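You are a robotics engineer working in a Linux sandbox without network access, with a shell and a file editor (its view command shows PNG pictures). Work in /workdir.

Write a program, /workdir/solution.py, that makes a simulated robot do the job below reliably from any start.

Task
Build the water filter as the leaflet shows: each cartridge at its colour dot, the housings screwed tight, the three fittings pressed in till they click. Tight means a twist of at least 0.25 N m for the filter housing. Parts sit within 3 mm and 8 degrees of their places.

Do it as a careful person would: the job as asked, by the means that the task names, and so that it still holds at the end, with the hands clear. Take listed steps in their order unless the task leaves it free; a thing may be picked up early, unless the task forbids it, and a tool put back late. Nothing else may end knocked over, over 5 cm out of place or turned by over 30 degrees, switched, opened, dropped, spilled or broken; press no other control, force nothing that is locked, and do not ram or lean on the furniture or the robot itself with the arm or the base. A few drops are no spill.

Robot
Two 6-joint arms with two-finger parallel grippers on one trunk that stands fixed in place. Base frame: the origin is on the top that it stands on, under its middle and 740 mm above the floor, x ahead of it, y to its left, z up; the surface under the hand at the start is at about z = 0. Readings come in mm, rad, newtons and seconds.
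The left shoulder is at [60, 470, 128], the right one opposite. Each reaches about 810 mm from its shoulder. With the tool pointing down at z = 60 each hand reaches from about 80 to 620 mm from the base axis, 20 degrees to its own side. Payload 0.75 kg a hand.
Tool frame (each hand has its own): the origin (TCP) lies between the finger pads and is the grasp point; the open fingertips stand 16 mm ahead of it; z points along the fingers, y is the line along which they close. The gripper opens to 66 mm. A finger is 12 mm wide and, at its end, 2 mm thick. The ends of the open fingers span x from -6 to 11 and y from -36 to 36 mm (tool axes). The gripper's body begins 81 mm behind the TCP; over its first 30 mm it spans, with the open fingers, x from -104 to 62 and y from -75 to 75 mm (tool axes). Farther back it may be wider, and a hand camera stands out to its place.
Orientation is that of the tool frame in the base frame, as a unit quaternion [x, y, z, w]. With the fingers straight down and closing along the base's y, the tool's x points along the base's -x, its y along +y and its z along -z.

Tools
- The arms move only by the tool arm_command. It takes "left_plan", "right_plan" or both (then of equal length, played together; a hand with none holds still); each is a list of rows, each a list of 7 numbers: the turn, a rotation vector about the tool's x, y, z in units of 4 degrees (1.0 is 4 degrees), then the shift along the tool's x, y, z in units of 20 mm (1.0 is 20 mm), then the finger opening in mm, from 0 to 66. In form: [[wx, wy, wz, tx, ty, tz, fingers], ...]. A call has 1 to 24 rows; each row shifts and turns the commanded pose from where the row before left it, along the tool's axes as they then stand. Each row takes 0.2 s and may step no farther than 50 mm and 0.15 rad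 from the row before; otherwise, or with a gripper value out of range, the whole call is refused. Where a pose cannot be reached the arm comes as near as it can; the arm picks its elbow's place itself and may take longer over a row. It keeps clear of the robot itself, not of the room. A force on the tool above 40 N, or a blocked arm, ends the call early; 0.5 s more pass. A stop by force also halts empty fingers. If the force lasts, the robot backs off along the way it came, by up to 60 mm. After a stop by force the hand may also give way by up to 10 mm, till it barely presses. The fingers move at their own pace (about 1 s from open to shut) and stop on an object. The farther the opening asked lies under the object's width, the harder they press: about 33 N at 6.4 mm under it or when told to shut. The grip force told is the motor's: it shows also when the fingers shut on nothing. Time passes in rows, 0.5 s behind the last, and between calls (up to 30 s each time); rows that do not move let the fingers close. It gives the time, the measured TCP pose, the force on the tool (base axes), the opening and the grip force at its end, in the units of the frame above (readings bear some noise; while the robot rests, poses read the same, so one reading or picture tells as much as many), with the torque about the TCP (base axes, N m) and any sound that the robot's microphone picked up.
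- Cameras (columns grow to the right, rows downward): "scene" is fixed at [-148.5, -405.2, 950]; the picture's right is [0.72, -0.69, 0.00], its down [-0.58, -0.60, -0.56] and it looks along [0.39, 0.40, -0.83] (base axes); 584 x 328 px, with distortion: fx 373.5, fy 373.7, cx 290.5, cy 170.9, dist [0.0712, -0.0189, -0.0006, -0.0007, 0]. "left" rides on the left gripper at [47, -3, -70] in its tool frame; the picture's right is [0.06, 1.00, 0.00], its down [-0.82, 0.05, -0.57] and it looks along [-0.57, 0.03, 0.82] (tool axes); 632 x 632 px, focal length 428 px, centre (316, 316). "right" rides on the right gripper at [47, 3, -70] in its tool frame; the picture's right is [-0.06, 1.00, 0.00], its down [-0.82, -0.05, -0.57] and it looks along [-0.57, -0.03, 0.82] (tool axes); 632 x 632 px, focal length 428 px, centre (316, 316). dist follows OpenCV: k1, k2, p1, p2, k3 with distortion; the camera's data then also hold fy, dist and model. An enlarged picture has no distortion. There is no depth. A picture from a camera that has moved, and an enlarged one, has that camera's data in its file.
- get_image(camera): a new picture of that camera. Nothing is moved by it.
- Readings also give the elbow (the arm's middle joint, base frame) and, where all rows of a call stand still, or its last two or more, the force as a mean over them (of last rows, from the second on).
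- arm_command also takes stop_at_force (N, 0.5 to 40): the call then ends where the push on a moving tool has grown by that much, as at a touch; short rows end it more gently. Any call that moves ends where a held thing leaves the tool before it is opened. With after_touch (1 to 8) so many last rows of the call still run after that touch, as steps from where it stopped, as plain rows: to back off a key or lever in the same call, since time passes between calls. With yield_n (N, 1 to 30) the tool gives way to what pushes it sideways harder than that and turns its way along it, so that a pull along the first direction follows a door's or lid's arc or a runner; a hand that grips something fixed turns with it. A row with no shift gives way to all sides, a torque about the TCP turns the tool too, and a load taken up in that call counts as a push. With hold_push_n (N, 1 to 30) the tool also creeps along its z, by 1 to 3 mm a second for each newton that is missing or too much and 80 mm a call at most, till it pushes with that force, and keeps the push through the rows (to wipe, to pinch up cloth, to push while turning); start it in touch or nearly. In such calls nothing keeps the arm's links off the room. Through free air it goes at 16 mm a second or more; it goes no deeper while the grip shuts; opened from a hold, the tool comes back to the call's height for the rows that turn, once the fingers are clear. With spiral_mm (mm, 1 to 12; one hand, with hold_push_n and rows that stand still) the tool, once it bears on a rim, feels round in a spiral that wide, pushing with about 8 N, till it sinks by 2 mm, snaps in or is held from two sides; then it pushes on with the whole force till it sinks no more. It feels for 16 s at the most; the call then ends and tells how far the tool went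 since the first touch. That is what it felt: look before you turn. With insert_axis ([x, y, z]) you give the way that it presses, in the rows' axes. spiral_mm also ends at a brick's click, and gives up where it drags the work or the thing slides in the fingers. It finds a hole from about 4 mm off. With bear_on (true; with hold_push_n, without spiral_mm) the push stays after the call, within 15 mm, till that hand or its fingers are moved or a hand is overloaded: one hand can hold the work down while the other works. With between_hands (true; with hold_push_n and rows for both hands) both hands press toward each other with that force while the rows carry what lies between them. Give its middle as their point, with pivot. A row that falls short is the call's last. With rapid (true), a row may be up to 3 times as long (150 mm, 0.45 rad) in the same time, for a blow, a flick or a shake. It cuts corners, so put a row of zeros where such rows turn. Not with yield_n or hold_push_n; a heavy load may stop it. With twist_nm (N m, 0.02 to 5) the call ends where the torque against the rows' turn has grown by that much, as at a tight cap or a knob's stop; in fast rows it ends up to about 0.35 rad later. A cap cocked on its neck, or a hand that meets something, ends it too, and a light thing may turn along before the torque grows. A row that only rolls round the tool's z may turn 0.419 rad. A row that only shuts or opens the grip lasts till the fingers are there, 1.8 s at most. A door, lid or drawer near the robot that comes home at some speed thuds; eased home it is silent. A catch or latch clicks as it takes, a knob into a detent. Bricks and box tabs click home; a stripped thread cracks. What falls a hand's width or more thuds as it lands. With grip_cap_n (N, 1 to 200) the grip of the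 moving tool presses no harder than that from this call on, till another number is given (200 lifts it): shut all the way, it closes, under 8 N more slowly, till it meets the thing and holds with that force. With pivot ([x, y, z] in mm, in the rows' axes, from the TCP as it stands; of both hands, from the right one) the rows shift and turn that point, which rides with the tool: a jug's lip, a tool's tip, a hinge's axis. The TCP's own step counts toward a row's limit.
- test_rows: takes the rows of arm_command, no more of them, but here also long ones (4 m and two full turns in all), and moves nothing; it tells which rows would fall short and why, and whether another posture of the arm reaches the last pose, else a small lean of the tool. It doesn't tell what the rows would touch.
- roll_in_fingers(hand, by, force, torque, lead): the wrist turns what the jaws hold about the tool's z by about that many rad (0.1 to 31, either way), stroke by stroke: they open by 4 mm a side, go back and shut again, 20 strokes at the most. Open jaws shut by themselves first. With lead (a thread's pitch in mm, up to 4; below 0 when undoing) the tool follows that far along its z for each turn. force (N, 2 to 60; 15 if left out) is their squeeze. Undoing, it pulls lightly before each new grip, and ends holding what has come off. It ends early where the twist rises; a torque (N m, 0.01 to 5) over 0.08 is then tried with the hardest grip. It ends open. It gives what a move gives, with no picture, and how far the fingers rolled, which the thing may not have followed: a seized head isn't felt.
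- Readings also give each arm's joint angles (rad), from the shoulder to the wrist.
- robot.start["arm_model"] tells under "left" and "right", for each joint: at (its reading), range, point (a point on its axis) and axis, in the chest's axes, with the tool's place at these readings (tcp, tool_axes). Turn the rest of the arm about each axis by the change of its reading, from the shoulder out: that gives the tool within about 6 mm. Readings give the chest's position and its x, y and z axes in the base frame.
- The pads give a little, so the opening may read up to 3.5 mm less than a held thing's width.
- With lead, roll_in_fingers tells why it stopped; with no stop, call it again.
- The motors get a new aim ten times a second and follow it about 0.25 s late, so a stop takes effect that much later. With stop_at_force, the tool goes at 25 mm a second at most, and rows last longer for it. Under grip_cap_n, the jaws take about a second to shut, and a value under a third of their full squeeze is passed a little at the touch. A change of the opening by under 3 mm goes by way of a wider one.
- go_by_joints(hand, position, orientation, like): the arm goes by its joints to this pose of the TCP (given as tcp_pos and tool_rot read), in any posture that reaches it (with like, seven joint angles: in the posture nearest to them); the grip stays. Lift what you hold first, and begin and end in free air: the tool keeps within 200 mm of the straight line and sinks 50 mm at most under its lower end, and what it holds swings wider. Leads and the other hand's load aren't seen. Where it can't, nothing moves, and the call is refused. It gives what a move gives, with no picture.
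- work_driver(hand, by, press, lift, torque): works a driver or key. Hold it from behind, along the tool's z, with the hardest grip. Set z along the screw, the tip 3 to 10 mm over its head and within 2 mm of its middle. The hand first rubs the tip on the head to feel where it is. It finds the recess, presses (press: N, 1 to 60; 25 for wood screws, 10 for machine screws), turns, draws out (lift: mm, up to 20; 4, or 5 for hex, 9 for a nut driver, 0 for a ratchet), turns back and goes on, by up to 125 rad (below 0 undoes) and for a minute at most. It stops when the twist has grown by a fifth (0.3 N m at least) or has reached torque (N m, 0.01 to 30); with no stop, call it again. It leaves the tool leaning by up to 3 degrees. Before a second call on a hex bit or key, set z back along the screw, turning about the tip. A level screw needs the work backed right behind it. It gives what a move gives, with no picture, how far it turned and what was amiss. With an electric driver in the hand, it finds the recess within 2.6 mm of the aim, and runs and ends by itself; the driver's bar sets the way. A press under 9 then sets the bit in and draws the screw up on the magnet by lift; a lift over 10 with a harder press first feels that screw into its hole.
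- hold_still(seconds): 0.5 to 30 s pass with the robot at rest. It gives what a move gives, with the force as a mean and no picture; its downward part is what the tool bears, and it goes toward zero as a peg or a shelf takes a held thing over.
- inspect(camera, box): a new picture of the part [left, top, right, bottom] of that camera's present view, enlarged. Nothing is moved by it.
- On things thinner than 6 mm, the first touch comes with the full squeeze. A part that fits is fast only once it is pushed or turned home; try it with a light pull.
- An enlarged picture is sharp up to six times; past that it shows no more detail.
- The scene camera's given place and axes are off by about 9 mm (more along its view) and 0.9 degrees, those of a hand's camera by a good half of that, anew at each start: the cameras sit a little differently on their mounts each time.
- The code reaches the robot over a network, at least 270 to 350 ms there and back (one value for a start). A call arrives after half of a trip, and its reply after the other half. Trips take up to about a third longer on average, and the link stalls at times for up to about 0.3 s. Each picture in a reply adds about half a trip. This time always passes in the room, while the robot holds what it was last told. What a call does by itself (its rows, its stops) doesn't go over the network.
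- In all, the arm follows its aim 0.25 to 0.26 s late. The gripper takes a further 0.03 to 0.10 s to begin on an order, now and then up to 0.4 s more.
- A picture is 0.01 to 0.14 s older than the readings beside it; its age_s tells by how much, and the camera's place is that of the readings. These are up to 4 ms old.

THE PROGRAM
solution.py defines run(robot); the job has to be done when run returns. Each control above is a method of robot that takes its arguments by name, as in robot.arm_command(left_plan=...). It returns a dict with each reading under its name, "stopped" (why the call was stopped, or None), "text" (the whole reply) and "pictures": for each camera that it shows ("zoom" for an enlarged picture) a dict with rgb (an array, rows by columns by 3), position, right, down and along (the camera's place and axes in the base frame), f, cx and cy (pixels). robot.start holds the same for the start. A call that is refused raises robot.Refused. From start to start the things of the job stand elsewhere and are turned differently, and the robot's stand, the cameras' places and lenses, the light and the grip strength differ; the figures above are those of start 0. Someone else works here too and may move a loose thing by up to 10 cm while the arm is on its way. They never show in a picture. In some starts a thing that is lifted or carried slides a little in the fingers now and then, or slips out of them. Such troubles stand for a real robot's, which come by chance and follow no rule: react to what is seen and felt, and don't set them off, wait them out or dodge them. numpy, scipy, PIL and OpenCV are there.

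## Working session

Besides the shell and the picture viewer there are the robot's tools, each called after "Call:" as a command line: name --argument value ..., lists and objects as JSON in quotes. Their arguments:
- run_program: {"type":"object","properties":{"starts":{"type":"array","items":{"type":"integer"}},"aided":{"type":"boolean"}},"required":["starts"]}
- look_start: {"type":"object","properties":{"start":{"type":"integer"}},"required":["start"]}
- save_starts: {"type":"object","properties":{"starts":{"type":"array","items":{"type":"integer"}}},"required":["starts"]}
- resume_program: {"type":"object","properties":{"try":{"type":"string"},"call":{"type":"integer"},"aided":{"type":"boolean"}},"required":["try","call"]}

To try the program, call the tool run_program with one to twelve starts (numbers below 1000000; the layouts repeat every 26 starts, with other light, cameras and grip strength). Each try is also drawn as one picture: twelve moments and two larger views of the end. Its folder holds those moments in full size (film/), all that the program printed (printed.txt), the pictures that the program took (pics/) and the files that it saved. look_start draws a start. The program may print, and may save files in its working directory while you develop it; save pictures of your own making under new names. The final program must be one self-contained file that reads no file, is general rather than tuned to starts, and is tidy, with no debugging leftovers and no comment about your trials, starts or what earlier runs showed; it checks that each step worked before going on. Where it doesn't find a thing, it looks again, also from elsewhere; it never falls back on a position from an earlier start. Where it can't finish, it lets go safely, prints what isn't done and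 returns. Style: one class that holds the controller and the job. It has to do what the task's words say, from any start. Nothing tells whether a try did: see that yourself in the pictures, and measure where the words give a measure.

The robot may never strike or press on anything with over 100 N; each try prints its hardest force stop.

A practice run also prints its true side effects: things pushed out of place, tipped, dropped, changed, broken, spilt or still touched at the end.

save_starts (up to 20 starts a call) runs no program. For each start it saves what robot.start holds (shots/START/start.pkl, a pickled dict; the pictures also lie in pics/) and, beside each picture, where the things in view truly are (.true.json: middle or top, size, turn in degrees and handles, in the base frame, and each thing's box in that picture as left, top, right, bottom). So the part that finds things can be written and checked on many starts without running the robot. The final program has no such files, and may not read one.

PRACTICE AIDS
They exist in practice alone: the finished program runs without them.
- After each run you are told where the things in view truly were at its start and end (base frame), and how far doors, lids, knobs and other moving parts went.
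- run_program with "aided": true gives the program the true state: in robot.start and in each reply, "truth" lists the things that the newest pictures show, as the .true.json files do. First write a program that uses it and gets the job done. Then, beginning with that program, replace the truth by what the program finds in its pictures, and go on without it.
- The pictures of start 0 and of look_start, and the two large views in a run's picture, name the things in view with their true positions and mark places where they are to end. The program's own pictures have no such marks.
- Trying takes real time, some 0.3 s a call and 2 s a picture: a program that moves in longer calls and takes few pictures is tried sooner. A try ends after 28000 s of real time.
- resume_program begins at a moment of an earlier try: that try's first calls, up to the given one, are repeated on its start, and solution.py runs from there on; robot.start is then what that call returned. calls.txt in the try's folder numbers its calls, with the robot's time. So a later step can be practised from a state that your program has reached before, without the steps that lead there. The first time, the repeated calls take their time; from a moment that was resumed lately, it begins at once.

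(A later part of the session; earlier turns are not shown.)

Call:
run_program --starts '[0,3,5,8]' --aided true

```text
start 0: the program ran to its end; ended at 258 s after 83 calls; force stops 0; side effects: none; picture: runs/026_start0/film.png
truly, at the start (base frame, mm): water filter base middle [303.0, 78.0, 26.0], turned 5.0 degrees; housing seal middle [283.0, 277.0, 31.0], turned -90.0 degrees; orange filter cartridge middle [412.0, 496.0, 50.0], turned 147.0 degrees; housing seal middle [368.0, 277.0, 31.0], turned -90.0 degrees; black filter cartridge middle [593.0, 461.0, 50.0], turned 16.0 degrees; housing seal middle [453.0, 277.0, 31.0], turned -90.0 degrees; green filter cartridge middle [192.0, 309.0, 50.0], turned -112.0 degrees; filter housing middle [274.0, -300.0, 80.0], turned -136.0 degrees; filter housing middle [365.0, -277.0, 80.0], turned -71.0 degrees; filter housing middle [456.0, -311.0, 80.0], turned 105.0 degrees; inlet elbow middle [329.0, -119.0, 8.0], turned 63.0 degrees; filter spout middle [194.0, -92.0, 10.0], turned 101.0 degrees; housing board middle [368.0, -310.0, 10.0], turned -90.0 degrees; cartridge board middle [368.0, 330.0, 14.0], turned -90.0 degrees; water filter leaflet middle [627.0, 11.0, 133.0], turned -90.0 degrees
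truly, at the end (base frame, mm): water filter base middle [303.0, 78.0, 26.0], turned 5.0 degrees; housing seal middle [283.0, 277.0, 31.0], turned -90.0 degrees; orange filter cartridge middle [412.0, 496.0, 50.0], turned 147.0 degrees; black filter cartridge middle [593.0, 461.0, 50.0], turned 16.0 degrees; housing seal middle [453.0, 277.0, 31.0], turned -90.0 degrees; green filter cartridge middle [192.0, 309.0, 50.0], turned -112.0 degrees; filter housing middle [274.0, -300.0, 80.0], turned -136.0 degrees; filter housing middle [365.0, -277.0, 80.0], turned -71.0 degrees; filter housing middle [456.0, -311.0, 80.0], turned 105.0 degrees; inlet elbow middle [329.0, -119.0, 8.0], turned 63.0 degrees; filter spout middle [194.0, -92.0, 10.0], turned 101.0 degrees; drain stopper middle [221.0, -431.0, 16.0], turned -126.0 degrees; cartridge board middle [368.0, 330.0, 14.0], turned -90.0 degrees; water filter leaflet middle [627.0, 11.0, 133.0], turned -90.0 degrees; housing board middle [368.0, -310.0, 10.0], turned -90.0 degrees
NameError: name 'ATTEMPTS' is not defined
calls 83 pics 34 real 297 cpu 76

start 3: the program ran to its end; ended at 257 s after 85 calls; force stops 0; side effects: none; picture: runs/026_start3/film.png
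truly, at the start (base frame, mm): water filter base middle [325.0, 7.0, 26.0], turned -77.0 degrees; housing seal middle [283.0, 277.0, 31.0], turned -90.0 degrees; orange filter cartridge middle [362.0, 476.0, 50.0], turned -52.0 degrees; housing seal middle [368.0, 277.0, 31.0], turned -90.0 degrees; black filter cartridge middle [443.0, 464.0, 50.0], turned 55.0 degrees; housing seal middle [453.0, 277.0, 31.0], turned -90.0 degrees; green filter cartridge middle [196.0, 458.0, 50.0], turned -51.0 degrees; filter housing middle [308.0, -338.0, 80.0], turned 108.0 degrees; filter housing middle [347.0, -237.0, 80.0], turned -157.0 degrees; filter housing middle [461.0, -281.0, 80.0], turned 81.0 degrees; inlet elbow middle [172.0, -47.0, 8.0], turned -68.0 degrees; filter spout middle [123.0, -262.0, 10.0], turned 102.0 degrees; drain stopper middle [528.0, -343.0, 16.0], turned -16.0 degrees; housing board middle [368.0, -310.0, 10.0], turned -90.0 degrees; cartridge board middle [368.0, 330.0, 14.0], turned -90.0 degrees; water filter leaflet middle [625.0, 32.0, 133.0], turned -88.0 degrees
truly, at the end (base frame, mm): water filter base middle [325.0, 7.0, 26.0], turned -77.0 degrees; housing seal middle [283.0, 277.0, 31.0], turned -90.0 degrees; orange filter cartridge middle [362.0, 476.0, 50.0], turned -52.0 degrees; black filter cartridge middle [443.0, 464.0, 50.0], turned 55.0 degrees; housing seal middle [453.0, 277.0, 31.0], turned -90.0 degrees; green filter cartridge middle [196.0, 458.0, 50.0], turned -51.0 degrees; filter housing middle [308.0, -338.0, 80.0], turned 108.0 degrees; filter housing middle [347.0, -237.0, 80.0], turned -157.0 degrees; filter housing middle [461.0, -281.0, 80.0], turned 81.0 degrees; inlet elbow middle [172.0, -47.0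, 8.0], turned -68.0 degrees; filter spout middle [123.0, -262.0, 10.0], turned 102.0 degrees; drain stopper middle [528.0, -343.0, 16.0], turned -16.0 degrees; cartridge board middle [368.0, 330.0, 14.0], turned -90.0 degrees; housing board middle [368.0, -310.0, 10.0], turned -90.0 degrees; water filter leaflet middle [625.0, 32.0, 133.0], turned -88.0 degrees
NameError: name 'ATTEMPTS' is not defined
calls 85 pics 34 real 301 cpu 77

start 5: the program ran to its end; ended at 267 s after 85 calls; force stops 0; side effects: none; picture: runs/026_start5/film.png
truly, at the start (base frame, mm): water filter base middle [331.0, 104.0, 26.0], turned -15.0 degrees; housing seal middle [305.0, 378.0, 31.0], turned -95.0 degrees; orange filter cartridge middle [400.0, 484.0, 55.0], turned -95.0 degrees; housing seal middle [390.0, 371.0, 31.0], turned -95.0 degrees; black filter cartridge middle [485.0, 476.0, 55.0], turned -95.0 degrees; housing seal middle [475.0, 364.0, 31.0], turned -95.0 degrees; green filter cartridge middle [96.0, 324.0, 50.0], turned -19.0 degrees; filter housing middle [285.0, -172.0, 80.0], turned 22.0 degrees; filter housing middle [413.0, -200.0, 80.0], turned 145.0 degrees; filter housing middle [442.0, -312.0, 80.0], turned 11.0 degrees; inlet elbow middle [246.0, -441.0, 8.0], turned 141.0 degrees; filter spout middle [470.0, -446.0, 10.0], turned -162.0 degrees; drain stopper middle [313.0, -23.0, 16.0], turned -129.0 degrees; cartridge board middle [395.0, 424.0, 14.0], turned -95.0 degrees; housing board middle [368.0, -260.0, 10.0], turned -90.0 degrees; water filter leaflet middle [618.0, 60.0, 133.0], turned -90.0 degrees
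truly, at the end (base frame, mm): water filter base middle [331.0, 104.0, 26.0], turned -15.0 degrees; housing seal middle [305.0, 378.0, 31.0], turned -95.0 degrees; orange filter cartridge middle [400.0, 484.0, 55.0], turned -95.0 degrees; housing seal middle [390.0, 371.0, 31.0], turned -95.0 degrees; black filter cartridge middle [485.0, 476.0, 55.0], turned -95.0 degrees; housing seal middle [475.0, 364.0, 31.0], turned -95.0 degrees; green filter cartridge middle [96.0, 324.0, 50.0], turned -19.0 degrees; filter housing middle [285.0, -172.0, 80.0], turned 22.0 degrees; filter housing middle [413.0, -200.0, 80.0], turned 145.0 degrees; filter housing middle [442.0, -312.0, 80.0], turned 11.0 degrees; inlet elbow middle [246.0, -441.0, 8.0], turned 141.0 degrees; filter spout middle [470.0, -446.0, 10.0], turned -162.0 degrees; drain stopper middle [313.0, -23.0, 16.0], turned -129.0 degrees; water filter leaflet middle [618.0, 60.0, 133.0], turned -90.0 degrees; cartridge board middle [395.0, 424.0, 14.0], turned -95.0 degrees; housing board middle [368.0, -260.0, 10.0], turned -90.0 degrees
NameError: name 'ATTEMPTS' is not defined
calls 85 pics 34 real 301 cpu 75

start 8: the program ran to its end; ended at 261 s after 84 calls; force stops 0; side effects: none; picture: runs/026_start8/film.png
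truly, at the start (base frame, mm): water filter base middle [270.0, 27.0, 26.0], turned -166.0 degrees; housing seal middle [283.0, 277.0, 31.0], turned -90.0 degrees; orange filter cartridge middle [384.0, 510.0, 50.0], turned -77.0 degrees; housing seal middle [368.0, 277.0, 31.0], turned -90.0 degrees; black filter cartridge middle [553.0, 421.0, 50.0], turned 97.0 degrees; housing seal middle [453.0, 277.0, 31.0], turned -90.0 degrees; green filter cartridge middle [189.0, 367.0, 50.0], turned -113.0 degrees; filter housing middle [283.0, -250.0, 80.0], turned -90.0 degrees; filter housing middle [393.0, -246.0, 80.0], turned -96.0 degrees; filter housing middle [468.0, -294.0, 80.0], turned -104.0 degrees; inlet elbow middle [105.0, -222.0, 8.0], turned 54.0 degrees; filter spout middle [489.0, -47.0, 13.0], turned -170.0 degrees; drain stopper middle [513.0, -49.0, 9.0], turned 101.0 degrees; cartridge board middle [368.0, 330.0, 14.0], turned -90.0 degrees; water filter leaflet middle [623.0, 26.0, 133.0], turned -88.0 degrees; housing board middle [368.0, -310.0, 10.0], turned -90.0 degrees
truly, at the end (base frame, mm): water filter base middle [270.0, 27.0, 26.0], turned -166.0 degrees; housing seal middle [283.0, 277.0, 31.0], turned -90.0 degrees; orange filter cartridge middle [384.0, 510.0, 50.0], turned -77.0 degrees; housing seal middle [368.0, 277.0, 31.0], turned -90.0 degrees; black filter cartridge middle [553.0, 421.0, 50.0], turned 97.0 degrees; green filter cartridge middle [189.0, 367.0, 50.0], turned -113.0 degrees; filter housing middle [283.0, -250.0, 80.0], turned -90.0 degrees; filter housing middle [393.0, -246.0, 80.0], turned -96.0 degrees; filter housing middle [468.0, -294.0, 80.0], turned -104.0 degrees; inlet elbow middle [105.0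, -222.0, 8.0], turned 54.0 degrees; filter spout middle [489.0, -47.0, 13.0], turned -170.0 degrees; cartridge board middle [368.0, 330.0, 14.0], turned -90.0 degrees; water filter leaflet middle [623.0, 26.0, 133.0], turned -88.0 degrees; housing board middle [368.0, -310.0, 10.0], turned -90.0 degrees
NameError: name 'ATTEMPTS' is not defined
calls 84 pics 34 real 300 cpu 77
```

```bash
cd /workdir/dev; ls; wc -l src/*.py; cat src/e_motion.py
```

```text
build.py
c1.py
cal1.py
cal2.py
cal3.py
cal4.py
d2.py
d3.py
d4.py
dims.py
e1.py
e2.py
e3.py
e4.py
e5.py
e6.py
ed.py
ev
f1.py
f2.py
fake.py
fr1.py
fr2.py
fr3.py
geo1.py
geo2.py
j1.py
j2.py
j3.py
k0.py
lib.py
m1.py
m2.py
m3.py
m4.py
m5.py
m6.py
off.py
s1.py
s2.py
s3.py
s4.py
s5.py
s6.py
s7.py
s8.py
s9.py
show.py
src
t1.py
t2.py
t3.py
vf.py
wrap.py
  215 src/a_geo.py
  113 src/b_shapes.py
  200 src/c_parts.py
  310 src/d_vision.py
  224 src/e_motion.py
  273 src/f_look.py
  113 src/g_plan.py
  174 src/h_act.py
  177 src/i_job.py
 1799 total
# -------------------------------------------------------------------------------------------------------- the job

JOINT_REACH = np.array([500, 500, 400, 200, 250, 150])      # mm by which a rad of each joint counts as travel
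LEAST_STEP = np.array([0.5, 0.5, 0.6, 1.5, 1.2, 5]) * 1e-3  # smaller corrections are lost in a joint's friction
WRIST = np.array([0, 0, 0, 1, 1, 0])
LEAST_MERIT = 0.3
TIGHT, PROOF_TURN = 0.34, 0.3                               # a tight housing gives this torque (N m) within this turn
STAND_OFF = moved(-40 * Z)                                  # from a grip, back to where the last look is taken
NOWHERE = moved(-2000 * Z)                                  # the pose of a thing that has not been found


class Setback(Exception):
    """A step did not come off."""


class FilterBuilder:
    """The controller of both arms, and the job."""

    def __init__(self, robot):
        self.robot, self.heard = robot, ""
        self.left, self.right = self.arms = [
            Record(name=hand, drawn=make_build(hand), build=make_build(hand), trim=ORIGIN, opening=WIDE_OPEN, held=None,
                   hold=None, width=0, bias=np.zeros(6), play=PLAY, view=None) for hand in SIDE]
        self.things, self.base, self.keep_out, self.walls = [], None, UNSURVEYED, ROOM_HIGH.copy()
        self.table, self.whim, self.steps = None, 0.0, []
        self.read(robot.start)
        for arm in self.arms:
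            arm.aim, arm.aim_known = self.eased(arm, arm.q), False

    # ---- readings and commands

    def read(self, reply):
        self.heard += reply.get("text") or ""
        for arm in self.arms:
            arm.reading = pose(Rotation.from_quat(reply[arm.name + "_tool_rot"]).as_rotvec(), reply[arm.name + "_tcp_pos"])
            arm.q = joints_for(arm.drawn, moved(arm.trim) @ arm.reading, 1)
            arm.gap, arm.force = reply[arm.name + "_finger_gap"], np.array(reply[arm.name + "_contact_force"])
            arm.torque = np.array(reply[arm.name + "_ft_torque"])
        return reply

    def other(self, arm):
        return self.right if arm is self.left else self.left

    def tool(self, arm):
        return tool_pose(arm.build, arm.q)

    def send(self, arm, aims, **options):
        """Moves the joints' aims through the given ones, a row each. Gives why the robot stopped, if it did."""
        rows = []
        for aim in aims:
            for parts in itertools.count(1):
                poses = tool_pose(arm.drawn, np.linspace(arm.aim, aim, parts + 1))
                steps = twist(inverse(poses[:-1]) @ poses[1:])
                if norm(steps[:, :3], axis=1).max() < 0.149 and norm(steps[:, 3:], axis=1).max() < 49:
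                    break
            rows += np.c_[steps[:, :3] / np.radians(4), steps[:, 3:] / 20, [arm.opening] * parts].round(8).tolist()
            arm.aim = aim
        for chunk in np.array_split(rows, -(-len(rows) // 24)):
            reply = self.read(self.robot.arm_command(**{arm.name + "_plan": chunk.tolist()}, **options))
            if reply["stopped"]:
                arm.aim, arm.aim_known = arm.q + arm.bias, False
                return reply["stopped"]
        return None

    def set_aim(self, arm):
        """Rows only change the robot's aim, so where that is in doubt it is set outright. This needs free air."""
        aim = self.eased(arm, arm.q)
        T = tool_pose(arm.drawn, aim)
        with contextlib.suppress(self.robot.Refused):
            self.read(self.robot.go_by_joints(hand=arm.name, position=T[:3, 3].tolist(), like=np.insert(aim, 2, 0).tolist(),
                                              orientation=Rotation.from_matrix(T[:3, :3]).as_quat().tolist()))
            arm.aim, arm.aim_known = aim, True

    def eased(self, arm, q):
        """The aim at which the joints, standing at q, push neither way."""
        return q + arm.bias - sag(arm.drawn, q)

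    def leads(self, arm, path):
        """The aims that lead the joints along a path, each ahead by its play; where they end, and their last headings."""
        path = np.array([arm.q, *path])
        away = abs(path - arm.q) > LEAST_STEP
        anchor, heading, aims = arm.q, np.sign(path[away.argmax(0), range(6)] - arm.q), []
        for q, offset in zip(path, self.eased(arm, path) - path):
            going = abs(q - anchor) > LEAST_STEP
            anchor, heading = np.where(going, q, anchor), np.where(going, np.sign(q - anchor), heading)
            aims.append(anchor + heading * arm.play + offset)
        return aims, anchor, heading

    def drive(self, arm, path, free=True, fine=False):
        """Moves the joints along a path and eases them. Free moves teach bias and play; fine ones end with a look."""
        aims, end, heading = self.leads(arm, path)
        stopped = self.send(arm, [*aims, aims[-1], aims[-1], self.eased(arm, end)])
        if stopped:
            raise Setback(f"the {arm.name} arm {stopped}")
        if fine:
            self.look(arm)
        if free:
            miss = np.clip(end - arm.q, -0.012, 0.012)
            arm.bias = np.clip(arm.bias + 0.55 * miss, -0.03, 0.03)
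            arm.play = np.clip(arm.play + 0.2 * miss * heading, 0.5 * PLAY, 1.7 * PLAY)

    def set_fingers(self, arm, opening):
        """Lets the arm rest and moves the fingers."""
        rows = 3 + int(min(abs(opening - arm.gap), 25 if opening == 0 else WIDE_OPEN) / 11)
        arm.opening = float(np.clip(opening, 0, WIDE_OPEN))
        self.send(arm, [self.eased(arm, arm.q)] * rows)

    def reach(self, arm, T):
        q = joints_for(arm.build, T)
        if joint_room(q).min() < -0.07:
            raise Setback(f"a pose is out of the {arm.name} arm's reach")
        return q

    def slide(self, arm, T, pace=12.0, free=True):
        """Moves the tool straight to T, by at most pace mm a row."""
        start = self.tool(arm)
        way = twist(inverse(start) @ T)
        shares = paced(max(norm(way[3:]) / pace, norm(way[:3]) / 0.1))
        self.drive(arm, self.reach(arm, start @ untwist(np.outer(shares, way))), free)

    def settle(self, arm, T, point=10 * Z, within=2.0):
        """Brings the tool to T, correcting till the given point of it is within so many mm of its place."""
        for _ in range(4):
            miss = inverse(T) @ self.tool(arm)
            if norm(place(miss, point) - point) < within and norm(twist(miss)[:3]) < 0.012:
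                return
            self.slide(arm, T)

    # ---- keeping clear

    def where(self, thing):
        for arm in self.arms:
            if arm.held is thing:
                return self.tool(arm) @ arm.hold
        return thing.pose if thing.seat is None else self.base.pose @ thing.seat

    def arm_bodies(self, arm, q, gap):
        frames = chain(arm.build, q)
        rods = [(a[0], b[0], radius, radius, 0) for a, b, radius in limbs(frames)]
        bounds = [(*(end + side), 0, 0, 0, 0) for rod in rods for end in rod[:2] for side in (-40, 40)]
        return [(hand_shape(round(gap)), frames[-1]), (make_shape(rods, skin=bounds), np.eye(4))]

    def bodies(self, arm=None, but=(), keep_out=True):
        """All that stands in the room, but for some things; for an arm also the other arm."""
        bodies = FIXTURES + self.keep_out * keep_out + [(thing.kind.solid, self.where(thing)) for thing in self.things
                                             if not any(thing is spared for spared in (*but, arm and arm.held))]
        if arm:
            bodies += self.arm_bodies(self.other(arm), self.other(arm).q, self.other(arm).gap)
        return bodies

    def free_room(self, points, bodies, far):
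        return np.minimum(clearance(points, bodies, far), np.minimum(points - ROOM_LOW, self.walls - points).min(-1))

    def rooms(self, arm, q, gap, bodies, load=None, thinning=1, far=46.5):
        """For each posture the room (mm) at points of arm, hand and load, and the room that each point needs."""
        frames = chain(arm.build, np.atleast_2d(q))
        hand = hand_shape(round(gap)).skin[::thinning, :3]
        points, (upper, fore, wrist) = apply(frames[-1], hand), limbs(frames)
        parts = [(self.free_room(points, bodies, far), hand_margin(hand)), (limb_distance(points[:, ::2], *upper), 8),
                 (3 * limb_distance(points[:, ::2], *fore), 1), (self.free_room(apply(frames[1], UPPER_ARM), (), far), 6)]
        for start, end, radius in (fore, wrist):
            parts.append((self.free_room(start + (end - start) * np.linspace(0, 1, 9)[:, None], bodies, radius + far) - radius, 6))
        if load is not None:
            parts.append((self.free_room(apply(frames[-1], load), bodies, far), 1))
        return np.hstack([room for room, _ in parts]), np.hstack([np.broadcast_to(need, room.shape[1]) for room, need in parts])

    def leeway(self, *args):
        """For each posture the least room (mm, up to 40) that there is to spare."""
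        return np.subtract(*self.rooms(*args)).min(1)

    def load(self, arm):
        return apply(arm.hold, arm.held.kind.points) if arm.held else None

    def route(self, arm, goal, berth=20.0):
        """Postures through which the arm comes to the goal, keeping the berth except near both ends."""
        bodies, load, ends = self.bodies(arm), self.load(arm), np.array([arm.q, goal])
        end_room, tools = self.leeway(arm, ends, arm.gap, bodies, load, 2), tool_pose(arm.build, ends)

        def clear(q):
            away = norm((q[:, None] - ends) * JOINT_REACH, axis=-1)
            return self.leeway(arm, q, arm.gap, bodies, load, 2) >= np.minimum(berth, (end_room - 2 + away / 12).min(1))

        aside = [moved(h * Z) @ tools @ moved(-back * Z) for h in (0, 60, 130, 220) for back in (0, 60, 130)][1:]
        mixed = ends[0] + RANDOM.uniform(-0.1, 1.1, (50, 6)) * (ends[1] - ends[0]) + RANDOM.normal(0, 0.15, (50, 6))
        lifted = np.r_[ends, ends, mixed] - np.outer(np.r_[0.2, 0.2, 0.45, 0.45, RANDOM.uniform(0, 0.7, 50)], np.eye(6)[1])
        nodes = np.clip(np.r_[joints_for(arm.build, np.concatenate(aside)), lifted], JOINT_LOW, JOINT_HIGH)
        nodes = np.r_[ends, nodes[clear(nodes)][:45]]
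        apart = norm((nodes[:, None] - nodes) * JOINT_REACH, axis=-1)
        queue, reached = [(0, 0, [0])], set()
        while queue:
            _, cost, way = heapq.heappop(queue)
            if way[-1] in reached or len(way) > 1 and not all(
                    clear(np.linspace(*nodes[way[-2:]], int(apart[way[-2], way[-1]] / step) + 3)).all() for step in (90, 15)):
                continue
            if way[-1] == 1:
                return nodes[way]
            reached.add(way[-1])
            for node in set(range(len(nodes))) - reached:
                further = cost + apart[way[-1], node] + 80
                heapq.heappush(queue, (further + apart[node, 1], further, way + [node]))
        if berth > 10:
            return self.route(arm, goal, berth / 2)
        raise Setback(f"there is no free way for the {arm.name} arm")

    def travel(self, arm, goal):
        """Takes the arm through free air to a posture."""
        if not arm.aim_known:
            self.set_aim(arm)
        if norm((goal - arm.q) * JOINT_REACH) < 4:
            return
        path = []
        for a, b in itertools.pairwise(self.route(arm, goal)):
            poses = tool_pose(arm.drawn, np.linspace(a, b, 11))
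            steps = twist(inverse(poses[:-1]) @ poses[1:])
            rows = 10 * max(norm(steps[:, 3:], axis=1).max() / 40, norm(steps[:, :3], axis=1).max() / 0.14)
            path += list(a + np.outer(paced(rows), b - a))
        self.drive(arm, path)

    def park(self, arm):
        """Takes the arm up and out of the other's way."""
        parked = np.array([0.1, -0.3, 1.35, 0, 1.75, 0])
        if norm((parked - arm.q) * JOINT_REACH) > 30:
            self.travel(arm, parked)
```

```bash
cd /workdir/dev; cat src/h_act.py src/i_job.py; cat m6.py build.py
```

```text
    # ---- handling

    def grip(self, arm, thing, tool, width):
        """From the stand-off, shuts the fingers on a thing."""
        T = self.where(thing) @ tool
        self.settle(arm, T @ moved(-22 * Z), within=1.5)
        self.slide(arm, T, 6, free=False)
        if norm(place(inverse(T) @ self.tool(arm), 10 * Z) - 10 * Z) > 1.5:
            self.slide(arm, T, 6, free=False)
        say('at grip', twist(inverse(T) @ self.tool(arm)) * [57, 57, 57, 1, 1, 1])
        self.set_fingers(arm, 0)
        say('gap', arm.gap, 'of', width)
        if not width - 4.5 < arm.gap < width + 2:
            self.let_go(arm, opening_for(max(width, arm.gap)))
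            raise Setback(f"the fingers missed the {thing.kind.name}")

    def let_go(self, arm, opening=None):
        """Opens the fingers and draws them back."""
        if arm.held:
            arm.held.pose, arm.held = self.where(arm.held), None
        self.set_fingers(arm, opening or opening_for(arm.width))
        self.slide(arm, self.tool(arm) @ STAND_OFF, 8)

    def check_grip(self, arm):
        if arm.gap < arm.width - 5:
            say('lost', arm.gap, arm.width)
            thing, T = arm.held, self.where(arm.held)
            thing.pose, arm.held = moved(place(T, thing.kind.shape.middle) * (1, 1, 0)) @ thing.kind.rests[0], None
            raise Setback(f"the {thing.kind.name} has slipped out of the fingers")

    def pick_up(self, thing, endings):
        shifts, table = self.way_out(thing), grip_table(thing.kind.name)
        arm, i = self.first_grip(thing, endings, shifts)
        self.park(self.other(arm))
        self.set_fingers(arm, opening_for(table.widths[i]))
        self.travel(arm, self.reach(arm, thing.pose @ table.tools[i] @ STAND_OFF))
        fit = fit_resting(self.past_others([self.look(arm)], thing), thing.kind, thing.pose, 2)
        if fit.merit < LEAST_MERIT:
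            raise Setback(f"the {thing.kind.name} is not where it was")
        thing.pose = fit.pose
        self.grip(arm, thing, table.tools[i], table.widths[i])
        arm.held, arm.hold, arm.width, start = thing, inverse(table.tools[i]), table.widths[i], self.tool(arm)
        for shift in shifts:
            self.slide(arm, moved(shift) @ start, 8, free=False)
        self.check_grip(arm)

    def put_down(self, arm):
        """Lays the held part on a free spot of the table."""
        thing, count = arm.held, 1500
        spots = moved(RANDOM.uniform((100, -450, 0), (480, 450, 0), (count, 3))) @ spin(Z, RANDOM.choice(SPINS, count))
        spots = spots @ RANDOM.choice(thing.kind.rests, count) @ spin(Z, RANDOM.choice(SPINS, count) * thing.kind.is_round)
        points = apply(spots, thing.kind.points)
        spots = moved(np.outer(0.5 - points[..., 2].min(1), Z)) @ spots
        room = clearance(apply(spots, thing.kind.points[::5]), self.bodies(but=[thing]), 70.0).min(1)
        spots, room = spots[room > 20], room[room > 20]
        costs = self.rate(arm, spots @ inverse(arm.hold), np.full(len(spots), arm.width), [45 * Z], thing) - room / 15
        if not (costs < np.inf).any():
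            raise Setback(f"there is no place to put the {thing.kind.name} down")
        T = spots[costs.argmin()] @ inverse(arm.hold)
        self.park(self.other(arm))
        self.travel(arm, self.reach(arm, moved(45 * Z) @ T))
        self.slide(arm, moved(10 * Z) @ T)
        self.slide(arm, T, 3, free=False)
        self.let_go(arm)

    def hand_over(self, giver, index, T):
        """Passes the held part, at the pose T, into the other hand."""
        taker, thing = self.other(giver), giver.held
        tool, width = grip_table(thing.kind.name).tools[index], grip_table(thing.kind.name).widths[index]
        self.park(taker)
        self.set_fingers(taker, opening_for(width))
        self.travel(giver, self.reach(giver, T @ inverse(giver.hold)))
        self.check_grip(giver)
        self.see_hold(giver, [self.look(giver)])
        self.travel(taker, self.reach(taker, self.where(thing) @ tool @ STAND_OFF))
        self.check_grip(giver)
        self.see_hold(giver, [self.look(taker)])
        self.grip(taker, thing, tool, width)
        taker.held, taker.hold, taker.width, giver.held = thing, inverse(tool), width, None
        self.let_go(giver)
        self.check_grip(taker)

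    def carrying(self, arm, seat, height):
        """The tool pose that has the held part so high over its seat."""
        return self.base.pose @ moved(height * Z) @ seat @ inverse(arm.hold)

    def offset(self, arm, seat):
        """Where the held part is from its seat, in the base's axes."""
        return (inverse(self.base.pose) @ self.where(arm.held) - seat)[:3, 3]

    def skew(self, arm, seat):
        """The angle by which the held part is turned from its seat."""
        turn = twist(inverse(self.base.pose @ seat) @ self.where(arm.held))
        return norm(turn[:2] if arm.held.kind.is_round else turn[:3])

    def sight_seat(self, arm, seat):
        """Finds the held part and its seat in the arm's latest view. Says whether the base showed well."""
        self.check_grip(arm)
        self.see_hold(arm, [arm.view])
        shown = self.see_base([arm.view], seat[:3, 3])
        say('offset', self.offset(arm, seat), 'tilt', np.degrees(twist(inverse(self.base.pose @ seat) @ self.where(arm.held))[:3]))
        return shown

    def lower(self, arm, seat, height, sway=0.0):
        """Lowers the held part to a height over its seat.

        The wrist, which has the least play, centres the part first, and may sway it in circles to find the opening.
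        """
        miss, frames = self.offset(arm, seat), chain(arm.build, arm.q)
        lever = 1000 * joint_torques(arm.build, frames, self.where(arm.held)[:3, 3], self.base.pose[:3, :2].T) * WRIST
        steering = np.linalg.solve(lever.T @ lever + 900 * np.eye(6), lever.T).T
        centred, shares = arm.q - miss[:2] @ steering, paced(16 if sway else abs(miss[2] - height) / 3)
        down = self.reach(arm, moved(np.outer(shares, (height - miss[2]) * Z)) @ tool_pose(arm.build, centred))
        circles = sway * spin(Z, 6 * np.pi * shares)[:, :2, 0] * ramp(shares, 1, 0.9)[:, None]
        self.drive(arm, [centred, *(down + circles @ steering)], height > arm.held.kind.entry + 1, fine=True)
        say('lowered to', height, self.offset(arm, seat), arm.force, 'sway' * bool(sway))

    def enter(self, arm, seat):
        """Brings the held part over its seat and a little way onto its neck, spigot or port."""
        kind = arm.held.kind
        self.park(self.other(arm))
        self.travel(arm, self.reach(arm, self.carrying(arm, seat, kind.hover + 20)))
        snap(self, 'hover ' + arm.held.kind.name)
        self.look(arm)
        if not self.sight_seat(arm, seat):
            self.find_base(seat[:3, 3], self.other(arm))
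            self.park(self.other(arm))
            self.travel(arm, self.reach(arm, self.carrying(arm, seat, kind.hover + 20)))
        self.settle(arm, self.carrying(arm, seat, kind.hover + 12), arm.hold[:3, 3])
        for _ in range(3):
            self.settle(arm, self.carrying(arm, seat, kind.entry + 12), arm.hold[:3, 3])
            self.lower(arm, seat, kind.entry + 7)
            self.sight_seat(arm, seat)
            if self.skew(arm, seat) > 0.06 or norm(self.offset(arm, seat)[:2]) > 4:
                continue
            self.lower(arm, seat, kind.entry + 3)
            for sway in (0, 1.2, 2.0):
                self.lower(arm, seat, max(kind.entry - 9, kind.drop - 4), sway)
                self.sight_seat(arm, seat)
                offset = self.offset(arm, seat)
                if offset[2] < max(kind.entry - 5, kind.drop + 1) and norm(offset[:2]) < 3 and self.skew(arm, seat) < 0.1:
                    return
                self.slide(arm, moved(3 * Z) @ self.tool(arm), free=False)
            self.slide(arm, moved(17 * Z) @ self.tool(arm), 6, free=False)
        raise Setback(f"the {kind.name} does not go in")

    def turn(self, arm, thing, angle):
        """Turns a gripped housing down its thread, slowly near the seal. Says whether a torque stopped it."""
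        start, axis, height, angles = self.tool(arm), self.where(thing), thing.seat[2, 3] - DECK, [0.0]
        while angles[-1] < angle:
            angles.append(min(angles[-1] + (0.03 if height - angles[-1] * LEAD < SEAL_TOP + 0.3 else 0.12), angle))
        angles = np.array(angles)
        path = self.reach(arm, axis @ pose(np.outer(-angles, Z), np.outer(-2 - angles * LEAD, Z)) @ inverse(axis) @ start)
        aims = self.leads(arm, path)[0]
        stopped = self.send(arm, aims[:2]) or self.send(arm, aims[2:], twist_nm=0.2)
        turned = angles[norm(path - arm.q, axis=1).argmin()]
        thing.seat = moved(-min(turned * LEAD, height - SEAL_TOP) * Z) @ thing.seat
        say('turned', turned, 'of', angle, 'height', thing.seat[2, 3] - DECK, arm.force, arm.torque, arm.gap)
        return stopped is not None

    def tighten(self, arm, thing, torque):
        """Bears on a gripped housing and twists it on in small steps. Says whether it stood up to the torque."""
        start, axis, angle = self.tool(arm), self.where(thing), 0.01
        ends = self.reach(arm, axis @ pose(np.outer((0, -PROOF_TURN), Z), -3 * Z) @ inverse(axis) @ start)
        lead = np.clip((ends[1] - arm.q) / 0.005, -1, 1) * arm.play
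        while angle < PROOF_TURN:
            if self.send(arm, [self.eased(arm, ends[0] + angle / PROOF_TURN * (ends[1] - ends[0])) + lead] * 5):
                break
            say('proof', angle, arm.force, arm.torque, arm.gap)
            if arm.torque[2] > torque:
                return True
            angle += np.clip((torque - arm.torque[2]) / 6, 0.012, 0.05)
        return False

    # ---- the steps of the job

    def holder(self, thing):
        return next((arm for arm in self.arms if arm.held is thing), None)

    def take_in_hand(self, thing, seat):
        """Gets a part into a grip with which it can be seated. Gives the arm, and the seat spun to suit that grip."""
        seats = seat @ spin(Z, SPINS if thing.kind.is_round else SPINS[:1])
        if not self.holder(thing):
            self.locate(thing)
        endings = {arm.name: self.ending_costs(arm, thing, seat) for arm in self.arms}
        if not self.holder(thing):
            self.pick_up(thing, endings)
        for _ in range(5):
            arm = self.holder(thing)
            costs = self.seating_costs(arm, thing, seats, inverse(arm.hold), np.full(len(seats), arm.width))
            if costs.min() < np.inf:
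                return arm, seats[costs.argmin()]
            grip = arm, inverse(arm.hold), arm.width
            way = (self.passing(thing, grip, endings[self.other(arm).name])
                   or self.passing_twice(thing, grip, endings[arm.name]))
            if way:
                snap(self, 'pass ' + thing.kind.name)
                self.hand_over(arm, *way[1:])
        raise Setback(f"there is no way to bring the {thing.kind.name} to its place")

    def screw_down(self, thing):
        """Turns a housing that stands on its neck, stroke by stroke, till it is tight."""
        arm, width, tools = self.best_stroke(thing)
        stroke, frictions = SPINS[len(tools) - 1] - PROOF_TURN / 2, [0.1]
        self.park(self.other(arm))
        self.set_fingers(arm, opening_for(width))
        for _ in range(int(22 / stroke) + 4):
            self.travel(arm, self.reach(arm, self.where(thing) @ tools[0] @ STAND_OFF))
            self.see_base([self.look(arm)], thing.seat[:3, 3])
            fit = fit_resting(self.past_others([arm.view], thing), HOUSING, self.where(thing), 2)
            if fit.match < LEAST_MERIT:
                raise Setback("the housing is not where it was")
            self.base.pose = moved(place(fit.pose - self.where(thing), 100 * Z) * (1, 1, 0)) @ self.base.pose
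            self.grip(arm, thing, tools[0], width)
            if self.turn(arm, thing, stroke) or arm.torque[2] > np.median(frictions) + 0.2:
                thing.fast = self.tighten(arm, thing, np.median(frictions) + TIGHT)
            else:
                frictions.append(arm.torque[2])
            self.let_go(arm, opening_for(width))
            if thing.fast:
                return
        raise Setback("the housing does not come tight")

    def press_home(self, arm, seat):
        """Presses the held fitting into its port, harder each time. Says whether it clicked."""
        for height in (-3, -6, -9, -12):
            if "snap" not in self.heard and "click" not in self.heard:
                self.lower(arm, seat, height, 1.2 * (height < -7))
        return "snap" in self.heard or "click" in self.heard

    def put_in(self, thing, seat):
        """Fetches a part, puts it on its seat and lets go."""
        arm, seat = self.take_in_hand(thing, seat)
        self.heard = ""
        self.enter(arm, seat)
        snap(self, 'in ' + thing.kind.name)
        if thing.kind.name in PORTS:
            thing.fast = self.press_home(arm, seat)
        elif thing.kind is not HOUSING:
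            self.lower(arm, seat, thing.kind.drop - 2)
            if self.offset(arm, seat)[2] > thing.kind.drop + 3:
                self.lower(arm, seat, thing.kind.drop - 3, 1.5)
        self.sight_seat(arm, seat)
        if not thing.fast and self.offset(arm, seat)[2] > thing.kind.drop + 5:
            raise Setback(f"the {thing.kind.name} sticks")
        thing.seat = moved(THREAD_TOP * Z) @ seat if thing.kind is HOUSING else seat
        self.let_go(arm)

    def check_seat(self, thing):
        """Makes sure that a part sits where it was put. If not, it counts as loose again."""
        miss = self.examine(thing, thing.seat)
        if miss is None or norm(miss[:3]) > 0.1 or norm(miss[3:]) > 2.6:
            miss = self.examine(thing, thing.seat)
        if miss is not None and norm(miss[:3]) < 0.12 and norm(miss[3:5]) < 2.8:
            if abs(miss[5]) < 2.5 and (thing.fast or thing.kind.name not in PORTS):
                return
            if thing.kind is HOUSING:
                thing.seat, thing.fast = moved(miss[5] * Z) @ thing.seat, False
                return
        thing.pose = self.where(thing) @ (UPRIGHT if miss is None else untwist(miss))
        thing.seat, thing.fast, thing.fallen = None, False, True
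        raise Setback(f"the {thing.kind.name} does not sit right")

    def recover(self):
        """After a setback, notes what has been lost and draws the hands away from the work."""
        for arm in self.arms:
            with contextlib.suppress(Setback):
                if arm.held:
                    self.check_grip(arm)
            for _ in range(7):
                if self.leeway(arm, arm.q, arm.gap, self.bodies(arm), self.load(arm), 2)[0] > 8:
                    break
                with contextlib.suppress(Setback):
                    self.slide(arm, moved(20 * Z) @ self.tool(arm), 6, free=False)

    def make_room(self, thing):
        """Moves the loose part that lies nearest to a thing, if it is close enough to be in the way."""
        points = apply(thing.pose, thing.kind.points)
        room, other = min(((clearance(points, [(other.kind.solid, other.pose)], 99.0).min(), other) for other in self.things
                           if other.kind.name in PARTS and other.seat is None and other is not thing and other.pose is not NOWHERE),
                          key=lambda pair: pair[0], default=(99, None))
        if room < 50:
            self.locate(other)
            self.pick_up(other, {arm.name: grip_table(other.kind.name).costs for arm in self.arms})
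            self.put_down(self.holder(other))

    def install(self, thing, seat):
        """Puts a part in its place and makes it fast. After a setback it tries again, and in other ways."""
        for attempt in range(ATTEMPTS):
            self.whim = min(attempt, 3.0)
            try:
                for arm in self.arms:
                    if arm.held and (arm.held is not thing or attempt % 3 == 0):
                        self.put_down(arm)
                if attempt > 1 and thing.seat is None and not self.holder(thing):
                    self.make_room(thing)
                if thing.seat is None:
                    self.put_in(thing, seat)
                self.check_seat(thing)
                if thing.kind is HOUSING and not thing.fast:
                    snap(self, 'screw')
                    self.screw_down(thing)
                    self.check_seat(thing)
                if thing.fast or thing.kind is not HOUSING:
                    return
            except (Setback, self.robot.Refused) as setback:
                print("Setback:", setback)
                say('SETBACK', setback)
                snap(self, 'setback')
                self.recover()
        raise Setback(f"the {thing.kind.name} could not be put in")

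    def prepare(self):
        """Calibrates the arms, finds the things and gives the steps of the leaflet as (part, seat) pairs."""
        for step in (self.calibrate, self.take_stock, self.read_dots):
            for attempts_left in (2, 1, 0):
                try:
                    colours = step()
                    break
                except Setback as setback:
                    print("Setback:", setback)
                    if not attempts_left:
                        raise
        kinds = [SEAL] * 3 + [CARTRIDGES[colour] for colour in colours] + [HOUSING] * 3 + [ELBOW, STOPPER, SPOUT]
        return list(zip(kinds, moved(NECKS * 3 + list(PORTS.values()))))

    def build(self):
        """Does the whole job. Whatever comes of it, the hands end empty and clear of the work."""
        try:
            self.steps = self.steps or self.prepare()
            while self.steps:
                kind, seat = self.steps[0]
                snap(self, 'before ' + kind.name)
                spare = [thing for thing in self.things if thing.kind is kind and thing.seat is None]
                self.install(min(spare, key=lambda thing: norm(thing.pose[:3, 3] - self.base.pose[:3, 3])), seat)
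                del self.steps[0]
        except Setback as setback:
            print("Giving up:", setback)
            print("Not done:", ", ".join(kind.name for kind, _ in self.steps) or "everything")
        for arm in self.arms:
            for step in (self.put_down, self.put_down, self.let_go):
                with contextlib.suppress(Setback):
                    if arm.held:
                        step(arm)
            with contextlib.suppress(Setback):
                self.park(arm)


def run(robot):
    FilterBuilder(robot).build()
def verdict(job):
    """true end state, in the base's frame (aided runs)"""
    job.robot.get_image(camera='scene'); tr=job.robot.truth
    if not tr: return
    yaw=lambda t:[v for k,v in t.items() if 'turn' in k][0]
    b=[t for t in tr if t['name']=='water filter base'][0]; B=inverse(pose(np.radians(yaw(b))*Z,np.multiply(b['centre'],(1,1,0))))
    say('END',[(t['name'].split()[0][:3]+t['name'].split()[-1][:3],*place(B,t['centre']).round().astype(int).tolist(),int(yaw(t)-yaw(b))%360) for t in tr if not any(w in t['name'] for w in('base','board','leaflet'))])
def main(job):
    if STATE: restore(job,STATE); job.read(job.robot.start); [job.look(a) for a in job.arms]
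    job.build(); verdict(job)
#!/usr/bin/env python3
"""build.py final | build.py MAINFILE [run tag]: writes solution.py"""
import sys,glob,re,pickle,base64,zlib
src=''.join(open(f).read() for f in sorted(glob.glob('/workdir/dev/src/*.py')))
if sys.argv[1]=='final':
    src=''.join(l for l in src.splitlines(True) if not re.match(r'\s*(say|snap|keep)\(',l))
else:
    src+=open('/workdir/dev/wrap.py').read()
    if len(sys.argv)>2:
        S=[s for s in pickle.load(open(sys.argv[2] if '.pkl' in sys.argv[2] else f'/workdir/runs/{sys.argv[2]}/log.pkl','rb'))['snaps'] if s[1]==sys.argv[3] or str(s[0])==sys.argv[3]][0]
        src+=f"import base64, zlib\nSTATE = zlib.decompress(base64.b64decode({base64.b64encode(zlib.compress(S[2]))!r}))\n"; print('resume at call',S[0])
    else: src+="STATE = None\n"
    src+=open('/workdir/dev/'+sys.argv[1]).read()
open('/workdir/solution.py','w').write(src); compile(src,'solution.py','exec'); print(len(src.splitlines()),'lines')
```

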